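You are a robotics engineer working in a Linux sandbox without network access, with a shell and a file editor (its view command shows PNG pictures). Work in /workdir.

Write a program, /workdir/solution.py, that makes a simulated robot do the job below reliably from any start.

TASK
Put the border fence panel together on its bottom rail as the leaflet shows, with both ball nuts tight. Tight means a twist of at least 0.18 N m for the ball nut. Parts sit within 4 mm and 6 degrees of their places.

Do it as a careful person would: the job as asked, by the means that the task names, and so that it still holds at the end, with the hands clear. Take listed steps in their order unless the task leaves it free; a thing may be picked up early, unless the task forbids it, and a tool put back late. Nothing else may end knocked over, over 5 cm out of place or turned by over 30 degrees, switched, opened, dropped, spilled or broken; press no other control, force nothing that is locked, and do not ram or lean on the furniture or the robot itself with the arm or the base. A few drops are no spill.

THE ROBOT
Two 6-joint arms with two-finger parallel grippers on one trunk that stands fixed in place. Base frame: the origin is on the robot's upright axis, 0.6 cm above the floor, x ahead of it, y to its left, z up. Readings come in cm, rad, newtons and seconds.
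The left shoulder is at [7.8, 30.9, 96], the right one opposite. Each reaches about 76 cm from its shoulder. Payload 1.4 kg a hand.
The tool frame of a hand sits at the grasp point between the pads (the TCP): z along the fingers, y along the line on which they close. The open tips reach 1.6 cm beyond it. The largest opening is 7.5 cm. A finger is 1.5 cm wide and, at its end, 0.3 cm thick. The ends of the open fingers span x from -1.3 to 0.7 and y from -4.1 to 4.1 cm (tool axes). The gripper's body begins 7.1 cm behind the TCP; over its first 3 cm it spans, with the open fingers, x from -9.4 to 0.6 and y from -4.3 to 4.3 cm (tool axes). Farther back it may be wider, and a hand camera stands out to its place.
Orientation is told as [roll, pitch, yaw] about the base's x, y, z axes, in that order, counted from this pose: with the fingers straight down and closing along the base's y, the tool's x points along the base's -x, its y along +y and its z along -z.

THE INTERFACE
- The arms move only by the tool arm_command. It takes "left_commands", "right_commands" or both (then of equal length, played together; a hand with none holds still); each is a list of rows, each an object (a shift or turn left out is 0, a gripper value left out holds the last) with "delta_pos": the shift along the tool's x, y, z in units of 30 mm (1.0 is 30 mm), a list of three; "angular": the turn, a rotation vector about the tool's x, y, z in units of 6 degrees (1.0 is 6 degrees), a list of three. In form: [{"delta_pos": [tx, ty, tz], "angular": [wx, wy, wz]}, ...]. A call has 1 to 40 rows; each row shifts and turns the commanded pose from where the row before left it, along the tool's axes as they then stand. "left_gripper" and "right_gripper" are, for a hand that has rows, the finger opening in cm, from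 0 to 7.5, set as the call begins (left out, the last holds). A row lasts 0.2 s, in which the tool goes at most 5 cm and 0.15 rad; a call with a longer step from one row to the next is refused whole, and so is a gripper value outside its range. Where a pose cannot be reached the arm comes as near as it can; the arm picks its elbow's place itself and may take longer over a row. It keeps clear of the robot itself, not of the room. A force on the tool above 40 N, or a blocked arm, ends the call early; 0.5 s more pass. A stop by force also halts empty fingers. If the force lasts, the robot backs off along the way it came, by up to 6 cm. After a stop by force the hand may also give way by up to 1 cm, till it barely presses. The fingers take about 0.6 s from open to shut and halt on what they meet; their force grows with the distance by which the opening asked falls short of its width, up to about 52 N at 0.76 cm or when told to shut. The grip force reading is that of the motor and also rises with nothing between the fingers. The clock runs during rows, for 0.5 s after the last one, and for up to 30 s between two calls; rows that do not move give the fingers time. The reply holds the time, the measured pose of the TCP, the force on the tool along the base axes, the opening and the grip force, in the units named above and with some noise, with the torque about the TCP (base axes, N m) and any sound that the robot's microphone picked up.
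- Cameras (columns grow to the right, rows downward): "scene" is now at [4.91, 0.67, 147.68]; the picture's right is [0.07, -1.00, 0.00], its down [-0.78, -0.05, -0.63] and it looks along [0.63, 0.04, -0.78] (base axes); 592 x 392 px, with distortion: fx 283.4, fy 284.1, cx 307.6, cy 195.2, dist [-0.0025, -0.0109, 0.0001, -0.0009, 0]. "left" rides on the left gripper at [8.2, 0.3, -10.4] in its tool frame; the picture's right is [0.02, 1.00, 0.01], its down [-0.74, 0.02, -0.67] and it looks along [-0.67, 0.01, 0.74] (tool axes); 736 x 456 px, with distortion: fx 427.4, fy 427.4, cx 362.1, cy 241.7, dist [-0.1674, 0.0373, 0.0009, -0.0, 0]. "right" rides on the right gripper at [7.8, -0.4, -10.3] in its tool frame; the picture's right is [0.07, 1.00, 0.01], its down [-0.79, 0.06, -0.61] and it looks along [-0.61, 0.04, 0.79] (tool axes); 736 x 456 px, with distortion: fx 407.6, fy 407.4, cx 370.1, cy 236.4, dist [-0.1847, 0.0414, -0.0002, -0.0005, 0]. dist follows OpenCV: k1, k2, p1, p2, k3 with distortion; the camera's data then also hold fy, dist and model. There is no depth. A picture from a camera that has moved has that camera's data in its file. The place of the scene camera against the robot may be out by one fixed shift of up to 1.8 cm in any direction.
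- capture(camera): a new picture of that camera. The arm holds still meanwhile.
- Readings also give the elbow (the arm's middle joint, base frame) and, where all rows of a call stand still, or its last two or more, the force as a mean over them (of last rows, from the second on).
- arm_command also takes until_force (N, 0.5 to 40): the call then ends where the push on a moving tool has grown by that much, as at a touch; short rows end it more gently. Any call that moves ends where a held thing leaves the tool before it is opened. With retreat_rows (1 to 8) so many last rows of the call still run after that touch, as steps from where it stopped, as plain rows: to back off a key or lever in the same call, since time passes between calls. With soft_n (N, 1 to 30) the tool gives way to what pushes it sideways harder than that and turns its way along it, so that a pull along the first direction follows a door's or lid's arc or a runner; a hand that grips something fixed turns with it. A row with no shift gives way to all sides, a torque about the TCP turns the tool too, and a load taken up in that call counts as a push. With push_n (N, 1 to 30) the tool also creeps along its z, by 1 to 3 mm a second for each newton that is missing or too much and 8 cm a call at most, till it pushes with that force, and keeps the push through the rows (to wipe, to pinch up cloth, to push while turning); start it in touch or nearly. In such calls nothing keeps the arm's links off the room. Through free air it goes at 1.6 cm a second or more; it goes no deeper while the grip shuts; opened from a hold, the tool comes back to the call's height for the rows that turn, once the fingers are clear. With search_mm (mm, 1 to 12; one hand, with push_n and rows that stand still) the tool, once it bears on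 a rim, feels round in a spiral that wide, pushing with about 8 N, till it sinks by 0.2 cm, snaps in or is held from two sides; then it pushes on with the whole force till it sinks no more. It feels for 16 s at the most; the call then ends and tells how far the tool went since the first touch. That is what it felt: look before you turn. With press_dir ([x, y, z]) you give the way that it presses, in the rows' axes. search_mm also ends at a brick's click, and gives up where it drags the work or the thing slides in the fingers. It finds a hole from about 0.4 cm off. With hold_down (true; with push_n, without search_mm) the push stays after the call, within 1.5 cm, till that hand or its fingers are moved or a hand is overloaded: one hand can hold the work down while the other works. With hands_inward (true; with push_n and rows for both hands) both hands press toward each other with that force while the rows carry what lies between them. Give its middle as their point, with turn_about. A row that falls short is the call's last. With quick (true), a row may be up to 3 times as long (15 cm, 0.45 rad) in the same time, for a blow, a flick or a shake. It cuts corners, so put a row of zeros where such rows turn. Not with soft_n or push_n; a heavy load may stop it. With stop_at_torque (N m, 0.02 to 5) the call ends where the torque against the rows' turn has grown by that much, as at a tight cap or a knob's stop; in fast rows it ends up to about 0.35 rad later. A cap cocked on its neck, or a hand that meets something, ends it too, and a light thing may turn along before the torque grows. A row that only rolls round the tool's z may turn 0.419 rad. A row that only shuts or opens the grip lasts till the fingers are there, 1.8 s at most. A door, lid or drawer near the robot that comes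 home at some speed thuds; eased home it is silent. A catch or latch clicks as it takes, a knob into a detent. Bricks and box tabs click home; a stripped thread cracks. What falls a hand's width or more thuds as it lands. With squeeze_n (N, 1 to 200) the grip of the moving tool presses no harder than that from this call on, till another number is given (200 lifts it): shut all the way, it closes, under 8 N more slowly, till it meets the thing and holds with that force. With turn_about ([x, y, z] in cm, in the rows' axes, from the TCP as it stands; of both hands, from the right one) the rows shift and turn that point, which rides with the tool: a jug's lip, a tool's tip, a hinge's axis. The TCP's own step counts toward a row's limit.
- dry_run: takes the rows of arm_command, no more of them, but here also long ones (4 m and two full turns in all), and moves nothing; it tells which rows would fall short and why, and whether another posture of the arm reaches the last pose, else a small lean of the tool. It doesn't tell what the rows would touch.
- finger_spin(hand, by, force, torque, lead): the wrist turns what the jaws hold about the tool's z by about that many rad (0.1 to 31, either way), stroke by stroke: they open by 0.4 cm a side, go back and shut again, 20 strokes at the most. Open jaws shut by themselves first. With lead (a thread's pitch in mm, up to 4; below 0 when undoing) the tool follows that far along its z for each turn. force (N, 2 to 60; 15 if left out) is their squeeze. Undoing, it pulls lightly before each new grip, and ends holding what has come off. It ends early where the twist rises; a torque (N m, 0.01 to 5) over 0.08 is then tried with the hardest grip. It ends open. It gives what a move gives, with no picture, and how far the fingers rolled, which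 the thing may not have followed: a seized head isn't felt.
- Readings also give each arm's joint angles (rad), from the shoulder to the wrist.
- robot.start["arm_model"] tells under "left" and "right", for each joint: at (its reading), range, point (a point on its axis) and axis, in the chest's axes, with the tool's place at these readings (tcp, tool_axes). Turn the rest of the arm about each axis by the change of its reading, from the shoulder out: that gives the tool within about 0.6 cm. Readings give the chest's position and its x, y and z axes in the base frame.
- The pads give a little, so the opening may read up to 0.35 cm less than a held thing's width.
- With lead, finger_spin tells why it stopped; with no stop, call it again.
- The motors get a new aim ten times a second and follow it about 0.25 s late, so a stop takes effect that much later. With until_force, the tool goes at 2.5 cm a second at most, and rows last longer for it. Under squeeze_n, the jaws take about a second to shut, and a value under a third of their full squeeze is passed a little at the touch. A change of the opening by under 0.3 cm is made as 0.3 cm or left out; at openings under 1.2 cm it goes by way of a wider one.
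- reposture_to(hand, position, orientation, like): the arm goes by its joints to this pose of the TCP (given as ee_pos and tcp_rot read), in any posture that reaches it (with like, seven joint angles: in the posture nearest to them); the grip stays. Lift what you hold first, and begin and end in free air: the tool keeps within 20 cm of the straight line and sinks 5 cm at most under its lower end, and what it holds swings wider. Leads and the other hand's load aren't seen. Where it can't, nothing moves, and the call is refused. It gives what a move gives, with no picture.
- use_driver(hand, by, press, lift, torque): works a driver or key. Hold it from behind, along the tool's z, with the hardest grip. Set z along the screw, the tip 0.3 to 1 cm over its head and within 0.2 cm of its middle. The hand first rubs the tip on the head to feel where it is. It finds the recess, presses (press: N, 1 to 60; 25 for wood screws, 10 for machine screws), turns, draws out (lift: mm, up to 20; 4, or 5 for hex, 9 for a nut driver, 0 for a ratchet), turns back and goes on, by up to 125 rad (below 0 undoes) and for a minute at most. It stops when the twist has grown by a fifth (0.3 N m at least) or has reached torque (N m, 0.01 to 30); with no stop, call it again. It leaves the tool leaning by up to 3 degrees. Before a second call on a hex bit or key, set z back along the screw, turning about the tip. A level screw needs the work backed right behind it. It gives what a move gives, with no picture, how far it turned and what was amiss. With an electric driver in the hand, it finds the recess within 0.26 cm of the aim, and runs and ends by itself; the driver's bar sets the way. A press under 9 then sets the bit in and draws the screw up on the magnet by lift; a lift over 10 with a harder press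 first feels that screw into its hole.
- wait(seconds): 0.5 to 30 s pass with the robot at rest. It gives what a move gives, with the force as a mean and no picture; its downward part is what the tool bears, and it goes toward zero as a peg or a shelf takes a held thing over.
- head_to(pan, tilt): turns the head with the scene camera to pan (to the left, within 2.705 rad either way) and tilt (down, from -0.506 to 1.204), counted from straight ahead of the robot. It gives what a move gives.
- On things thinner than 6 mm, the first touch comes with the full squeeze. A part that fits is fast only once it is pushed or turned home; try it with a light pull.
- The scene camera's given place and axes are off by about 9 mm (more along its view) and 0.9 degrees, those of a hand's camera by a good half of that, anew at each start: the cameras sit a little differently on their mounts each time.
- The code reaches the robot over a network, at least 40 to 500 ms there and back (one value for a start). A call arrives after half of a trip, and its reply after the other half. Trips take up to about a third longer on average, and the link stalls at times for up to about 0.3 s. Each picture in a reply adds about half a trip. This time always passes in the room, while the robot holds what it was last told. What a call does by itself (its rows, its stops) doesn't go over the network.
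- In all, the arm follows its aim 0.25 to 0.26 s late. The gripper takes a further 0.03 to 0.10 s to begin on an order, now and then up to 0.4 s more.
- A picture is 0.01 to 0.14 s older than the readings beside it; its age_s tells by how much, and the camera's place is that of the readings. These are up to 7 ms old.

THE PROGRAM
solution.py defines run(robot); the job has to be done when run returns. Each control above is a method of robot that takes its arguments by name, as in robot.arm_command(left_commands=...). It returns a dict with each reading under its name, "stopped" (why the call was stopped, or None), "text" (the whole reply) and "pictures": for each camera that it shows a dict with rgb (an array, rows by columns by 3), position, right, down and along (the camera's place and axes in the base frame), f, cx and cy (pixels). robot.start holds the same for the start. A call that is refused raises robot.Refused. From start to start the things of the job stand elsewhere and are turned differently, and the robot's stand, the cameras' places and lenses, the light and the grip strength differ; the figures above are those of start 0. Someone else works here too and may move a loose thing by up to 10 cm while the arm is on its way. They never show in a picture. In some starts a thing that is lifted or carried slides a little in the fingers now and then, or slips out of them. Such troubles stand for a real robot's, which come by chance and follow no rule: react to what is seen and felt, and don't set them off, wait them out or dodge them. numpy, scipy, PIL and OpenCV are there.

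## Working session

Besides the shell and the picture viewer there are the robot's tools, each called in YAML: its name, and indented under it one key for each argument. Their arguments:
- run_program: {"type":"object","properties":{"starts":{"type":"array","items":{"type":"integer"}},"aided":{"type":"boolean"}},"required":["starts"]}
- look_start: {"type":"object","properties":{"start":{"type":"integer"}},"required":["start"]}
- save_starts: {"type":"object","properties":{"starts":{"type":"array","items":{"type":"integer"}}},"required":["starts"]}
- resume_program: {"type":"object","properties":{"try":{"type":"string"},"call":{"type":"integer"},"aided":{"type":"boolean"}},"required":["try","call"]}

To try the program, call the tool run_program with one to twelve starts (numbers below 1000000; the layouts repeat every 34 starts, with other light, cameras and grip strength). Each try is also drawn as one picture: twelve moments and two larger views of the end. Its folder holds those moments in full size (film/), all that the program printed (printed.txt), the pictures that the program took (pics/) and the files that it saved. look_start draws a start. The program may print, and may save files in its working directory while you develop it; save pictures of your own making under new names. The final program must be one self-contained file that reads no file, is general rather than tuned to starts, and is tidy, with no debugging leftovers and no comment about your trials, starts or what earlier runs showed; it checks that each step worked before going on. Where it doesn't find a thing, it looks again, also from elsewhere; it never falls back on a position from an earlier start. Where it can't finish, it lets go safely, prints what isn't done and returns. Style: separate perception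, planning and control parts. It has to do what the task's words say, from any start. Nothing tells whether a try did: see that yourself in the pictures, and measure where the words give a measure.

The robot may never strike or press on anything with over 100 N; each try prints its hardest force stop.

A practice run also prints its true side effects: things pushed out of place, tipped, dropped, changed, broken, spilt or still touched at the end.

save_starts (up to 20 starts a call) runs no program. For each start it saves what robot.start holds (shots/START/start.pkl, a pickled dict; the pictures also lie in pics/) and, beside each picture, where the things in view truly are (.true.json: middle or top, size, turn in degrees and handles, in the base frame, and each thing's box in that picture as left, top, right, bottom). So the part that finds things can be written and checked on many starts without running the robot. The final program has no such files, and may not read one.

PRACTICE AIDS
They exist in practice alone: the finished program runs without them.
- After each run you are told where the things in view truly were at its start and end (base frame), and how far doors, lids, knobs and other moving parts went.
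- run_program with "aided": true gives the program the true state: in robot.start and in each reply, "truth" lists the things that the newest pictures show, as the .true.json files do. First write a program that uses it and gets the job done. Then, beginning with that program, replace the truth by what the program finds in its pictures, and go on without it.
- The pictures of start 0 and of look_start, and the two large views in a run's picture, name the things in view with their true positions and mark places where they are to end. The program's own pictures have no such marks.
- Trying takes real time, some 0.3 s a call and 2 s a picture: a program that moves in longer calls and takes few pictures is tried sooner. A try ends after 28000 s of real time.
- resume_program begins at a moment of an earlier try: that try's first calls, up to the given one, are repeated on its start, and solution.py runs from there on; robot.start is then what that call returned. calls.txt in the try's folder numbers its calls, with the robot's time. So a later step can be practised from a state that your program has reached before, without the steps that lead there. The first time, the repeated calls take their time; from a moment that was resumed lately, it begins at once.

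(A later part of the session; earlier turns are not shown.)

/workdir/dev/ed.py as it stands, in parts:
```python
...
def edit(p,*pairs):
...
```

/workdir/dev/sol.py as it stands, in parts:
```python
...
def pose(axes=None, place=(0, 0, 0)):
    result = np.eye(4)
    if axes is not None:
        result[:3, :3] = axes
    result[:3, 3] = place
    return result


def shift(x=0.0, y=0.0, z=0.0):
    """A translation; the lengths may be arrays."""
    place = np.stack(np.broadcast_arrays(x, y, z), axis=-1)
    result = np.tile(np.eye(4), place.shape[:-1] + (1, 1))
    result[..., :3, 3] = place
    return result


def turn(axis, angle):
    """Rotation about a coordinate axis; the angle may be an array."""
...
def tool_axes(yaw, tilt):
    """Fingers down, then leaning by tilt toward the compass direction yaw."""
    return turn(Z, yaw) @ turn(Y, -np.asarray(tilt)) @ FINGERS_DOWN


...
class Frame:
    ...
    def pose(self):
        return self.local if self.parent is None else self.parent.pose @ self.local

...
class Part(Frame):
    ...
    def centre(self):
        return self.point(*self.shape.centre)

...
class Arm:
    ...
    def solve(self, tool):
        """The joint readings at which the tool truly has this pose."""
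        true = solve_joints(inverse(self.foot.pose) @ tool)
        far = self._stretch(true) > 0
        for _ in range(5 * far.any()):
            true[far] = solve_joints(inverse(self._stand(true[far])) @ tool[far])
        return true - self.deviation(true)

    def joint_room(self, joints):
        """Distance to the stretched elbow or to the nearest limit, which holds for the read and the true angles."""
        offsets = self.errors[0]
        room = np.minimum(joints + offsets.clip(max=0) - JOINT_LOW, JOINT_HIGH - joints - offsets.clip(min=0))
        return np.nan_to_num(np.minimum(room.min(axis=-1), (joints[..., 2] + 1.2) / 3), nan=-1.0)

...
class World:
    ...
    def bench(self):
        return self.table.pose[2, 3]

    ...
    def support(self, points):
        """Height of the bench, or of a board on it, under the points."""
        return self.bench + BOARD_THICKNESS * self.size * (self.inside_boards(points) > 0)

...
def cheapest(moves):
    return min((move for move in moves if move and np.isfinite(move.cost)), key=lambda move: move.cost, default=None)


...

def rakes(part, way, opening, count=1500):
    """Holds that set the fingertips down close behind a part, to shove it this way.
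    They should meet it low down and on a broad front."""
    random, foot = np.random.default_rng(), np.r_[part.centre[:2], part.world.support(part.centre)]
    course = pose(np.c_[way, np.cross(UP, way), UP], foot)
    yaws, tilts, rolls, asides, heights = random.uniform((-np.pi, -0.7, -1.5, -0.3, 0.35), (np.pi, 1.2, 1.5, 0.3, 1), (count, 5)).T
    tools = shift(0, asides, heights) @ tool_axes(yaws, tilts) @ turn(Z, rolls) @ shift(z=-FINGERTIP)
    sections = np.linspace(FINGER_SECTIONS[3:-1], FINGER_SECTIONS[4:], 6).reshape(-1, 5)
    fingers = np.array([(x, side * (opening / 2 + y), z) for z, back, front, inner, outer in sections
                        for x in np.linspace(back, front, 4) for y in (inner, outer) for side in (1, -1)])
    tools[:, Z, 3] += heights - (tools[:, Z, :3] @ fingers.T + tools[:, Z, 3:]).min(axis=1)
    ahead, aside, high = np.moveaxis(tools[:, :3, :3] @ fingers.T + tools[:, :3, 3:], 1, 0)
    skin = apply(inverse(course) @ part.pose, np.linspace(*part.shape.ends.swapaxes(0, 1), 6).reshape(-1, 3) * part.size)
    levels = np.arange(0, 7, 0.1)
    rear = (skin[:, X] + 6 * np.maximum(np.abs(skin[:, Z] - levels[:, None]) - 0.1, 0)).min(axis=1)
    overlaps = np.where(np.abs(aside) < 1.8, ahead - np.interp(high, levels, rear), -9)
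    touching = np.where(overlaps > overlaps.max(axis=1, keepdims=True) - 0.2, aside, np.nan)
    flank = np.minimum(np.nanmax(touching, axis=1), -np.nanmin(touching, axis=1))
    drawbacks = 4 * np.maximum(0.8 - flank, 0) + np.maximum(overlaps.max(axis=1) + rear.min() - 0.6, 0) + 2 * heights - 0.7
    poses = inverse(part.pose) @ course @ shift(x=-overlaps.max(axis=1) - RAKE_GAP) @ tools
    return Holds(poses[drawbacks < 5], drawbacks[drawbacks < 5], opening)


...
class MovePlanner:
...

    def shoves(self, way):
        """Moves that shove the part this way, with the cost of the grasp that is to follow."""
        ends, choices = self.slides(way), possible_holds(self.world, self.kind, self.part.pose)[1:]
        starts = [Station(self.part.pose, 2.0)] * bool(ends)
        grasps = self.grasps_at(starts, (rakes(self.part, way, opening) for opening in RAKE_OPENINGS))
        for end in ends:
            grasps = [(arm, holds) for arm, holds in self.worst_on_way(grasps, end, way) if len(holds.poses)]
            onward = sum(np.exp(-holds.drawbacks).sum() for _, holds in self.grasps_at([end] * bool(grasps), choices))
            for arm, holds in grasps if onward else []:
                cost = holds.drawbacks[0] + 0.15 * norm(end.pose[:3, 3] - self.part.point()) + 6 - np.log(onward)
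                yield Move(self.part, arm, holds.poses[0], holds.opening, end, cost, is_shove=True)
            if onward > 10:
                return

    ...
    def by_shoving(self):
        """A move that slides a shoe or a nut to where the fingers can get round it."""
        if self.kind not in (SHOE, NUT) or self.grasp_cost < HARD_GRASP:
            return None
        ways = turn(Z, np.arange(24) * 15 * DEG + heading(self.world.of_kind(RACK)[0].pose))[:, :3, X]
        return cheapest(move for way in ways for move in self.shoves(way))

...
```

```bash
cd /workdir/dev; python3 - <<'E'
from ed import edit
edit('52',('''def rakes(''','''    sections = np.linspace(FINGER'''),'''def low_attitudes(world, part, count=700):
    """Tool poses, about the fingertips, in which some hand can reach down to a part without touching the bench."""
    yaws, tilts, rolls = np.random.default_rng().uniform((-np.pi, -0.7, -1.5), (np.pi, 1.2, 1.5), (80 * count, 3)).T
    attitudes = tool_axes(yaws, tilts) @ turn(Z, rolls) @ shift(z=-FINGERTIP)
    attitudes = attitudes[(attitudes[:, Z, :3] @ HAND_BULGES.T + attitudes[:, Z, 3:]).min(axis=1) > 1]
    room = np.max([arm.joint_room(arm.solve(shift(*part.centre) @ attitudes)) for arm in world.arms.values()], axis=0)
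    return attitudes[room > 0][:count]


def rakes(part, way, opening, attitudes):
    """Holds that set the fingertips down close behind a part, to shove it this way.
    They should meet it low down and on a broad front."""
    course = pose(np.c_[way, np.cross(UP, way), UP], np.r_[part.centre[:2], part.world.support(part.centre)])
    asides, heights = np.random.default_rng().uniform((-0.6, 0.35), (0.6, 1), (len(attitudes), 2)).T
    tools = shift(0, asides, heights) @ pose(course[:3, :3].T) @ attitudes
'''),'''    def shoves(self, way):''','''    def shoves(self, way, attitudes):''','''rakes(self.part, way, opening) for''','''rakes(self.part, way, opening, attitudes) for''',
'''        return cheapest(move for way in ways for move in self.shoves(way))''','''        attitudes = low_attitudes(self.world, self.part)
        return cheapest(move for way in ways if len(attitudes) for move in self.shoves(way, attitudes))''' 
E
cat ed.py
```

```text
import glob
def edit(p,*pairs):
    p=glob.glob('/workdir/dev/src/'+p+'*')[0] if p[0].isdigit() else '/workdir/dev/'+p
    s=open(p).read()
    for a,b in zip(pairs[::2],pairs[1::2]):
        if isinstance(a,tuple):
            assert s.count(a[0])==1,(p,a,s.count(a[0]));i=s.index(a[0]);j=s.index(a[1],i+1) if a[1] else len(s);s=s[:i]+b+s[j:]
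        else:
            assert s.count(a)==1,(p,a,s.count(a));s=s.replace(a,b)
    open(p,'w').write(s)
```

```bash
cd /workdir/dev; grep -n low_attitudes src/52_moves.py; wc -l src/*; cat src/52_moves.py
```

```text
155:def low_attitudes(world, part, count=700):
   456 src/10_model.py
   270 src/20_outline.py
   516 src/30_belief.py
   396 src/40_finder.py
   152 src/50_plan.py
   396 src/52_moves.py
    90 src/53_order.py
   146 src/55_views.py
   207 src/60_driver.py
   101 src/65_eyes.py
   368 src/70_skills.py
   205 src/80_job.py
  3303 total


# =============================================================================
# Planning: grasps, and moves from one place to another
# =============================================================================

TILTS = np.arange(-50, 101, 6) * DEG
FINGERTIP = 1.62
EASY_MOVE, HARD_GRASP = 3.0, 6.0
STROKE_STEP, STROKE_OPENING = 0.135, 5.2
RAKE_GAP, RAKE_OPENINGS = 0.5, (0, 1.3)
FIRST_TURNS = -np.arange(0, 1.21, 0.1)
HAND_BULGES = np.array([(9.2, 0, -11.5), (-8.0, 0, -7.1), (-4.4, 0, -18)])

# Where a part may be gripped: x and z on the part, and the drawback of that spot.
GRIP_SPOTS = {
    SHOE: [(0, 0.6, 0)],
    PLAIN: [(0, 18.2, 0.2), (0, 16.5, 0.1), (0, 14.0, 0), (0, 10.5, 0)],
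    TWISTED: [(0, 20.2, 0.2), (0, 18.5, 0.1), (0, 16.8, 0)],
    POST: [(0, 14.8, 0.1), (0, 13.0, 0), (0, 10.5, 0)],
    TOP_RAIL: [(x, z, (x / 4) ** 2 + 2 * (z > 1)) for x in (0, -1, 1, -2, 2, -4, 4, -6, 6) for z in (0.4, 1.5)],
    NUT: [(0, BALL_HEIGHT, 0)],
    FINIAL: [(0, 1.2, 0), (0, 4.1, 2.5)],
}


@dataclass(eq=False)
class Seat:
    """Where the leaflet wants a part: along the bottom rail, with its foot this high over the bench.
    It comes straight down from a rise above that."""
    kind: Kind
    x: float
    z: float
    rise: float

    def stations(self, world):
        """The top rail's holes leave it room to go on aslant, which is easier to reach."""
        slants = np.array([0, 3, -3, 5, -5, 7, -7] if self.kind is TOP_RAIL else [0]) * DEG
        return [Station(world.on_rail(self.x, self.z) @ turn(Z, yaw) @ turn(X, slant), self.rise, self, 130 * slant ** 2)
                for yaw in np.arange(0, 6.28, self.kind.period) for slant in slants]

    def height_of(self, part):
        return apply(inverse(part.world.on_rail(self.x, self.z)), part.point())[Z]

    def misfit(self, part):
        """How far a part is off this seat, as a share of what will do. A nut sits higher till it is tight."""
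        place = inverse(part.world.on_rail(self.x, self.z)) @ part.pose
        yaw = wrap(heading(place), self.kind.period) * (self.kind is not NUT)
        play = 0.3 + 0.03 * max(self.z - RAIL_TOP, 0)
        rise = 1.4 if self.kind is NUT and not part.is_tight else 0.3
        return max(norm(place[:2, 3]) / play, abs(place[2, 3]) / rise, lean(place) / (5 * DEG), abs(yaw) / (8 * DEG))


PICKETS = list(zip((PLAIN, TWISTED, TWISTED, PLAIN), PICKET_PLACES))
SHORT_FIRST = sorted(PICKETS, key=lambda picket: picket[0] is TWISTED)
LEAFLET_STEPS = [
    [Seat(SHOE, x, RAIL_TOP, 3) for x in PICKET_PLACES],
    [Seat(kind, x, HOLE_FLOOR, 7) for kind, x in SHORT_FIRST],
    [Seat(POST, x, HOLE_FLOOR, 6) for x in POST_PLACES],
    [Seat(TOP_RAIL, 0, HOLE_FLOOR + POST_SHOULDER, 7.5)],
    [Seat(NUT, x, HOLE_FLOOR + POST_SHOULDER + TOP_RAIL_THICKNESS, 4) for x in POST_PLACES],
    [Seat(FINIAL, x, HOLE_FLOOR + kind.shape.extent[2] - SOCKET_DEPTH, 4) for kind, x in SHORT_FIRST],
]


@dataclass
class Station:
    """A pose of a part, how far the part moves straight up or down there, and the seat that this is, if any."""
    pose: np.ndarray
    rise: float
    seat: Seat = None
    drawback: float = 0.0


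@dataclass
class Holds:
    """Tool poses in a part's axes, their drawbacks, and how wide the fingers open for them."""
    poses: np.ndarray
    drawbacks: np.ndarray
    opening: float


@dataclass
class Move:
    """One pick and place, or one shove along the bench. The hold is the tool's pose in the part's axes.
    The part is bound for one of the seats, now or by further moves; with none it is only put aside."""
    part: Part
    arm: Arm
    hold: np.ndarray
    opening: float
    target: Station
    cost: float
    seats: tuple = ()
    is_shove: bool = False


def cheapest(moves):
    return min((move for move in moves if move and np.isfinite(move.cost)), key=lambda move: move.cost, default=None)


def lift_of(kind):
    return 5.0 if kind in BARS else 3.5


def spine_of(kind):
    """Points along a part's longest axis."""
    extent = kind.shape.extent
    return kind.shape.centre + np.outer(np.linspace(-0.5, 0.5, 30), extent * np.eye(3)[extent.argmax()])


def holds_across(world, kind, place, closings):
    """Tool poses in the axes of a part that has this pose, with the fingers closing in these directions."""
    holds, drawbacks = [np.zeros((0, 4, 4))], [np.zeros(0)]
    for closing, (x, z, drawback) in itertools.product(closings, GRIP_SPOTS[kind]):
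        along_axis = abs(closing @ place[:3, 2])
        if max(abs(closing[2]), along_axis) < 0.6:
            spot = apply(place, np.array([x, 0, z]) * world.size)
            fingertips = spot + np.outer((-1, 0, 1), closing) * (kind.width / 2 + 1) * (kind in (NUT, FINIAL))
            height = spot[2] - (place[2, 3] if kind is SHOE and lean(place) < 0.6 else world.support(fingertips).max())
            depth = np.clip(FINGERTIP + 0.25 - height, 0.4, 1.3)
            lift = np.maximum((FINGERTIP - depth) * np.cos(TILTS) + 0.45 * np.abs(np.sin(TILTS)) + 0.2 - height, 0)
            front = unit(np.cross(UP, closing))
            upright = pose(np.c_[front, closing, np.cross(front, closing)], spot)
            holds.append(inverse(place) @ shift(z=lift) @ upright @ turn(Y, -TILTS) @ shift(z=-depth))
            drawbacks.append(drawback + 3 * along_axis + 0.1 * (TILTS - 0.5) ** 2)
    holds, drawbacks = np.concatenate(holds), np.concatenate(drawbacks)
    x, _, z = np.moveaxis((inverse(holds)[:, None] @ shift(*spine_of(kind).T * world.size))[..., :3, 3], -1, 0)
    is_clear = ~((z < np.where(x < 2, PALM + 0.6, PALM - 2 * (kind is TOP_RAIL))) & (x > -11) & (x < 11)).any(axis=1)
    return holds[is_clear], drawbacks[is_clear]


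def possible_holds(world, kind, place):
    """By the faces with the fingers wide or narrow and, for small things, also over the corners."""
    width, around = kind.width * world.size, turn(Z, np.arange(24) * 15 * DEG)[:, :3, 1]
    level = apply(turn(Z, np.arctan2(place[1, 2], place[0, 2])), around)
    poses, drawbacks = holds_across(world, kind, place, level if kind is NUT else around[::6] @ place[:3, :3].T)
    if kind is TOP_RAIL:
        poses, drawbacks = (each[np.abs(poses[:, 0, 1]) < 0.5] for each in (poses, drawbacks))
    holds = [Holds(poses, drawbacks, width + 1.6), Holds(poses, drawbacks + 0.6, width + 0.9)]
    if kind in (SHOE, FINIAL):
        poses, drawbacks = holds_across(world, kind, place, np.delete(around, np.s_[::6], 0) @ place[:3, :3].T)
        holds.append(Holds(poses, drawbacks + 1.5, 1.33 * width + 0.9))
    return holds


def jostled(kind, holds, times=40):
    """Many holds that are a little off these, for parts that are hard to get at."""
    poses, drawbacks = np.repeat(holds.poses, times, axis=0), np.repeat(holds.drawbacks, times)
    shares = np.random.default_rng().uniform(-1, 1, (6, len(poses)))
    (x, y, z), angles = shares[:3] * [[0.35], [0.25], [0.15]], shares[3:] * (0.4 if kind is NUT else 0.12)
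    swings = turn(X, angles[X]) @ turn(Y, angles[Y]) @ turn(Z, angles[Z])
    return Holds(poses @ shift(x, y, z + 0.8) @ swings @ shift(z=-0.8), drawbacks + 0.7 + 0.4 * norm(shares.T) ** 2, holds.opening)


def low_attitudes(world, part, count=700):
    """Tool poses, about the fingertips, in which some hand can reach down to a part without touching the bench."""
    yaws, tilts, rolls = np.random.default_rng().uniform((-np.pi, -0.7, -1.5), (np.pi, 1.2, 1.5), (80 * count, 3)).T
    attitudes = tool_axes(yaws, tilts) @ turn(Z, rolls) @ shift(z=-FINGERTIP)
    attitudes = attitudes[(attitudes[:, Z, :3] @ HAND_BULGES.T + attitudes[:, Z, 3:]).min(axis=1) > 1]
    room = np.max([arm.joint_room(arm.solve(shift(*part.centre) @ attitudes)) for arm in world.arms.values()], axis=0)
    return attitudes[room > 0][:count]


def rakes(part, way, opening, attitudes):
    """Holds that set the fingertips down close behind a part, to shove it this way.
    They should meet it low down and on a broad front."""
    course = pose(np.c_[way, np.cross(UP, way), UP], np.r_[part.centre[:2], part.world.support(part.centre)])
    asides, heights = np.random.default_rng().uniform((-0.6, 0.35), (0.6, 1), (len(attitudes), 2)).T
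    tools = shift(0, asides, heights) @ pose(course[:3, :3].T) @ attitudes
    sections = np.linspace(FINGER_SECTIONS[3:-1], FINGER_SECTIONS[4:], 6).reshape(-1, 5)
    fingers = np.array([(x, side * (opening / 2 + y), z) for z, back, front, inner, outer in sections
                        for x in np.linspace(back, front, 4) for y in (inner, outer) for side in (1, -1)])
    tools[:, Z, 3] += heights - (tools[:, Z, :3] @ fingers.T + tools[:, Z, 3:]).min(axis=1)
    ahead, aside, high = np.moveaxis(tools[:, :3, :3] @ fingers.T + tools[:, :3, 3:], 1, 0)
    skin = apply(inverse(course) @ part.pose, np.linspace(*part.shape.ends.swapaxes(0, 1), 6).reshape(-1, 3) * part.size)
    levels = np.arange(0, 7, 0.1)
    rear = (skin[:, X] + 6 * np.maximum(np.abs(skin[:, Z] - levels[:, None]) - 0.1, 0)).min(axis=1)
    overlaps = np.where(np.abs(aside) < 1.8, ahead - np.interp(high, levels, rear), -9)
    touching = np.where(overlaps > overlaps.max(axis=1, keepdims=True) - 0.2, aside, np.nan)
    flank = np.minimum(np.nanmax(touching, axis=1), -np.nanmin(touching, axis=1))
    drawbacks = 4 * np.maximum(0.8 - flank, 0) + np.maximum(overlaps.max(axis=1) + rear.min() - 0.6, 0) + 2 * heights - 0.7
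    poses = inverse(part.pose) @ course @ shift(x=-overlaps.max(axis=1) - RAKE_GAP) @ tools
    return Holds(poses[drawbacks < 5], drawbacks[drawbacks < 5], opening)


def standoff(kind, tools):
    """The poses from which the open hand comes to these grasps, and to which it withdraws."""
    if kind in BARS:
        return tools @ shift(z=-4.5)
    return shift(z=2.5 if kind is FINIAL else 1.5) @ tools @ shift(z=-3.0)


def swung(tool, point, axis, angles):
    """The tool pose turned by each of the angles about an axis through a point."""
    swings = np.array([from_twist(np.r_[0, 0, 0, angle * axis]) for angle in angles])
    return shift(*point) @ swings @ shift(*-point) @ tool


def spiral(tool, point, radius, swing):
    """Tool poses that spiral out from this one and back, swinging about the upright through a point."""
    rows = np.arange(1, 25)
    growth = np.minimum(rows / 17, (rows[-1] - rows) / 5).clip(0, 1)
    offsets = shift(radius * growth * np.cos(1.0 * rows), radius * growth * np.sin(1.0 * rows))
    return offsets @ swung(tool, point, UP, swing * growth * np.sin(0.6 * rows))


def corner_first(tool, point, diagonal):
    """Tool poses that dip one corner of a blunt foot into its hole, slide it home and set it upright."""
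    rows = np.arange(20)
    along = np.interp(rows, (4, 10), (-0.4, 0.05))
    height = np.interp(rows, (0, 4, 12, 19), (0.7, 0, 0, -0.4))
    tilt = np.interp(rows, (10, 17), (0.13, 0))
    return shift(*(np.outer(diagonal, along) + np.outer(UP, height))) @ swung(tool, point, np.cross(UP, diagonal), tilt)


@dataclass
class Stroke:
    """Tool poses against the middle of a ball nut that swing clockwise about its stud, and one to come in by."""
    arm: Arm
    tools: np.ndarray
    entry: np.ndarray
    merit: float


def plan_stroke(world, nut):
    """The longest stroke, preferably with the fingers pointing down, or None."""
    strokes, yaws = [], -np.arange(0, 10, STROKE_STEP)
    for arm in world.arms.values():
        room = Room(world, arm, [nut], partner=False)
        for tilt in np.arange(-20, 90, 6) * DEG:
            tools = tool_axes(yaws, tilt) @ shift(z=-0.5)
            joints = arm.solve(shift(*nut.point(z=BALL_HEIGHT)) @ np.array([tools, standoff(NUT, tools)]))
            good = (arm.joint_room(joints) > 0.05) & (np.abs(joints[..., 4]) < 1.15)
            if good.any():
                good[good] = room.ease(joints[good], STROKE_OPENING) > 0.9
            for first, last in np.flatnonzero(np.diff(np.r_[0, good[0], 0])).reshape(-1, 2):
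                entries = tools[first:last][good[1, first:last]]
                if len(entries):
                    strokes.append(Stroke(arm, tools[first:last], entries[len(entries) // 2], (last - first) * (2 - tilt)))
    return max(strokes, key=lambda stroke: stroke.merit, default=None)


class MovePlanner:
    """Chooses the arm, the grasp and, where one move will not do, a stopover for a part.
    A held part is never quite where it was planned to be in the fingers, and is given some slack."""

    def __init__(self, world, part, without=(), filled=()):
        self.world, self.part, self.kind, self.slack = world, part, part.kind, 0.3 * part.is_held
        self.rooms = {arm: Room(world, arm, [part, *without], False, filled) for arm in world.arms.values()}
        if part.is_held:
            self.grasps = [(part.parent, Holds(inverse(part.local)[None], np.zeros(1), part.parent.opening + 1.2))]
        else:
            here, choices = [Station(part.pose, lift_of(part.kind))], possible_holds(world, part.kind, part.pose)
            self.grasps = self.grasps_at(here, choices)
            if self.grasp_cost > EASY_MOVE and part.kind in SMALL_KINDS:
                self.grasps += self.grasps_at(here, [jostled(part.kind, holds) for holds in choices[1:]])

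    @property
    def grasp_cost(self):
        return min((holds.drawbacks[0] for _, holds in self.grasps), default=np.inf)

    def costs(self, arm, stations, holds, rough=False):
        """How awkward it is to work at each station (rows) with each hold; rough leaves out the obstacles."""
        places = shift(z=self.slack) @ np.array([station.pose for station in stations])[:, None]
        tools = places @ holds.poses
        away, above = standoff(self.kind, tools), shift(z=[[station.rise - 2 * self.slack] for station in stations]) @ tools
        keys = [tools, away, above] + ([] if rough else [(tools + away) / 2, (tools + above) / 2])
        if self.kind is NUT and stations[0].seat:
            keys += [places @ turn(Z, swing) @ holds.poses for swing in FIRST_TURNS[6::6]]
        joints = arm.solve(np.stack(keys, axis=2))
        lowest = (tools[..., 2, :3] @ HAND_BULGES.T + tools[..., 2, 3:]).min(axis=-1)
        room = arm.joint_room(joints).min(axis=2) * (lowest > self.world.bench + 2.3)
        costs = np.where(room > 0.015, 2 * np.maximum(1 - room / 0.2, 0) ** 2, np.inf)
        costs += np.nan_to_num(0.5 * joints[..., 0, 4] ** 4) + holds.drawbacks + [[station.drawback] for station in stations]
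        for key in range(0 if rough else len(keys)):
            alive = np.isfinite(costs)
            if alive.any():
                ease = self.rooms[arm].ease(joints[alive, key], holds.opening)
                costs[alive] += np.where(ease > 0.3, 3 * np.maximum(1 - ease / 1.3, 0) ** 2, np.inf)
        return costs

    def grasps_at(self, stations, choices):
        """Pairs of an arm and the holds that it can use at one of the stations, with that cost in their drawbacks."""
        grasps, random = [], np.random.default_rng()
        for arm, holds in itertools.product(self.rooms, choices if stations else []):
            costs = self.costs(arm, stations, holds).min(axis=0) + random.uniform(0, self.part.setbacks, len(holds.poses))
            usable = np.argsort(costs)[:min(np.isfinite(costs).sum(), 120)]
            if len(usable):
                grasps.append((arm, Holds(holds.poses[usable], costs[usable], holds.opening)))
        return grasps

    def best_move(self, grasps, targets):
        best = None
        for arm, holds in sorted(grasps, key=lambda grasp: grasp[1].drawbacks[0]):
            if not best or holds.drawbacks[0] < best.cost:
                costs = self.costs(arm, targets, holds)
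                target, hold = np.unravel_index(costs.argmin(), costs.shape)
                best = cheapest([best, Move(self.part, arm, holds.poses[hold], holds.opening, targets[target], costs.min())])
        return best

    def rough_costs(self, grasps, targets):
        return np.min([np.full(len(targets), np.inf)] + [self.costs(arm, targets, holds, True).min(axis=1)
                                                         for arm, holds in grasps], axis=0)

    def stopovers(self, leaning):
        """Flat, free places where the part can rest with this lean, and how cramped each is."""
        world, kind, random = self.world, self.kind, np.random.default_rng()
        count, margin = (1000, 1.0) if kind is TOP_RAIL else (150, 2.5)
        spots, room, free = bench_grid(world, 1.0), Room(world, None, [self.part], partner=False), np.zeros((200, 200))
        along, back, _ = apply(inverse(world.rail.pose), spots).T
        free[tuple(spots[:, :2].T.astype(int))] = np.min([
            room.box_distances(spots + UP)[~room.is_flat].min(axis=0), np.abs(world.inside_boards(spots)) + 0.5,
            world.inside_bench(spots), world.off_chocks(spots), np.maximum(np.abs(along) - 18, -back - 4)], axis=0)
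        is_near = np.hypot(spots[:, 0] - 6, np.abs(spots[:, 1]) - 30) < 58
        spots = random.choice(spots[is_near & (free[tuple(spots[:, :2].T.astype(int))] > 1.5)], 25 * count)
        places = shift(*spots.T) @ turn(Z, random.uniform(-np.pi, np.pi, len(spots))) @ kind.resting(leaning, world.size)
        spheres = cargo_spheres(kind, world.size, np.eye(4))
        cells = np.round(places[:, :2, :3] @ spheres[:, :3].T + places[:, :2, 3:]).astype(int)
        gaps = (free[cells[:, 0], cells[:, 1]] - spheres[:, 3]).min(axis=1)
        if kind in BARS:
            gaps = np.minimum(gaps, np.abs(apply(inverse(world.rail.pose), spots)[:, 0]) - 22)
        chosen = np.flatnonzero(gaps > np.clip(gaps.max() - 1, 0.5, margin))[:count]
        headroom = room.box_distances(spots[chosen] + 12 * UP).min(axis=0)
        cramped = 0.5 * np.maximum(11 - headroom, 0)
        for other in world.parts:
            if kind in BARS and other.is_loose and other is not self.part:
                cramped += 0.5 * np.maximum(14 + 12 * (other.kind is SHOE) - norm((spots[chosen] - other.centre)[:, :2]), 0)
        return [Station(place, 3.0) for place in places[chosen]], cramped

    def by_stopover(self, targets):
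        """The first of two moves that bring the part to one of the targets, with the cost of both.
        A thing that lies may be laid down again, another way round."""
        may_lie = self.kind.leans and (self.part.is_held or lean(self.part.pose) > 0.5)
        moves = []
        for leaning in (0, self.kind.leans[0]) if may_lie else (0,):
            stopovers, cramped = self.stopovers(leaning)
            if not stopovers:
                continue
            onward = self.grasps_at(targets, possible_holds(self.world, self.kind, stopovers[0].pose)[:1])
            dead_end = 15 * bool(targets) + 5 * leaning
            rough = cramped + self.rough_costs(self.grasps, stopovers) + np.minimum(self.rough_costs(onward, stopovers), dead_end)
            for rank, index in enumerate(np.argsort(rough)[:min(np.isfinite(rough).sum(), 40)]):
                move = self.best_move(self.grasps, [stopovers[index]])
                if move:
                    second = self.best_move(onward, [stopovers[index]])
                    move.cost += 1 + 0.3 * cramped[index] + (min(second.cost, dead_end) if second else dead_end)
                    moves.append(move)
                if moves and cheapest(moves).cost < 1 + 0.3 * rank:
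                    break
        return cheapest(moves)

    def slides(self, way):
        """Stations to which the part can slide this way, touching nothing and crossing no board's edge."""
        world, room = self.world, Room(self.world, None, [self.part], partner=False)
        steps = np.outer(np.arange(19), way)
        points = np.r_[self.part.centre[:2], world.support(self.part.centre) + 1.3] + steps
        to_edges = world.inside_boards(points) * np.sign(world.inside_boards(points[0]))
        gaps = np.minimum([room.box_distances(points)[~room.is_flat].min(axis=0), to_edges, world.inside_bench(points) / 2], 2.0)
        is_free = np.logical_and.accumulate((gaps > gaps[:, :1] - 0.15).all(axis=0))
        return [Station(shift(*step) @ self.part.pose, 2.0) for step in steps[3::3][is_free[3::3]]]

    def shoves(self, way):
        """Moves that shove the part this way, with the cost of the grasp that is to follow."""
        ends, choices = self.slides(way), possible_holds(self.world, self.kind, self.part.pose)[1:]
        starts = [Station(self.part.pose, 2.0)] * bool(ends)
        grasps = self.grasps_at(starts, (rakes(self.part, way, opening) for opening in RAKE_OPENINGS))
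        for end in ends:
            grasps = [(arm, holds) for arm, holds in self.worst_on_way(grasps, end, way) if len(holds.poses)]
            onward = sum(np.exp(-holds.drawbacks).sum() for _, holds in self.grasps_at([end] * bool(grasps), choices))
            for arm, holds in grasps if onward else []:
                cost = holds.drawbacks[0] + 0.15 * norm(end.pose[:3, 3] - self.part.point()) + 6 - np.log(onward)
                yield Move(self.part, arm, holds.poses[0], holds.opening, end, cost, is_shove=True)
            if onward > 10:
                return

    def worst_on_way(self, grasps, end, way):
        """The grasps, costed and sorted anew for the last stretch of a slide."""
        stretch = [Station(shift(*-back * way) @ end.pose, end.rise) for back in (-2 * RAKE_GAP, 0.5)]
        for arm, holds in grasps:
            costs = self.costs(arm, stretch, Holds(holds.poses, 0, holds.opening)).max(axis=0)
            costs = np.maximum(holds.drawbacks, 0.5 * holds.drawbacks + costs)
            usable = np.argsort(costs)[:np.isfinite(costs).sum()]
            yield arm, Holds(holds.poses[usable], costs[usable], holds.opening)

    def by_shoving(self):
        """A move that slides a shoe or a nut to where the fingers can get round it."""
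        if self.kind not in (SHOE, NUT) or self.grasp_cost < HARD_GRASP:
            return None
        ways = turn(Z, np.arange(24) * 15 * DEG + heading(self.world.of_kind(RACK)[0].pose))[:, :3, X]
        return cheapest(move for way in ways for move in self.shoves(way))

    def plan(self, targets, direct_only=False):
        direct = self.best_move(self.grasps, targets) if targets else None
        if direct_only or (direct and direct.cost < EASY_MOVE):
            return direct
        return cheapest([direct, self.grasps and self.by_stopover(targets), self.by_shoving()])
```

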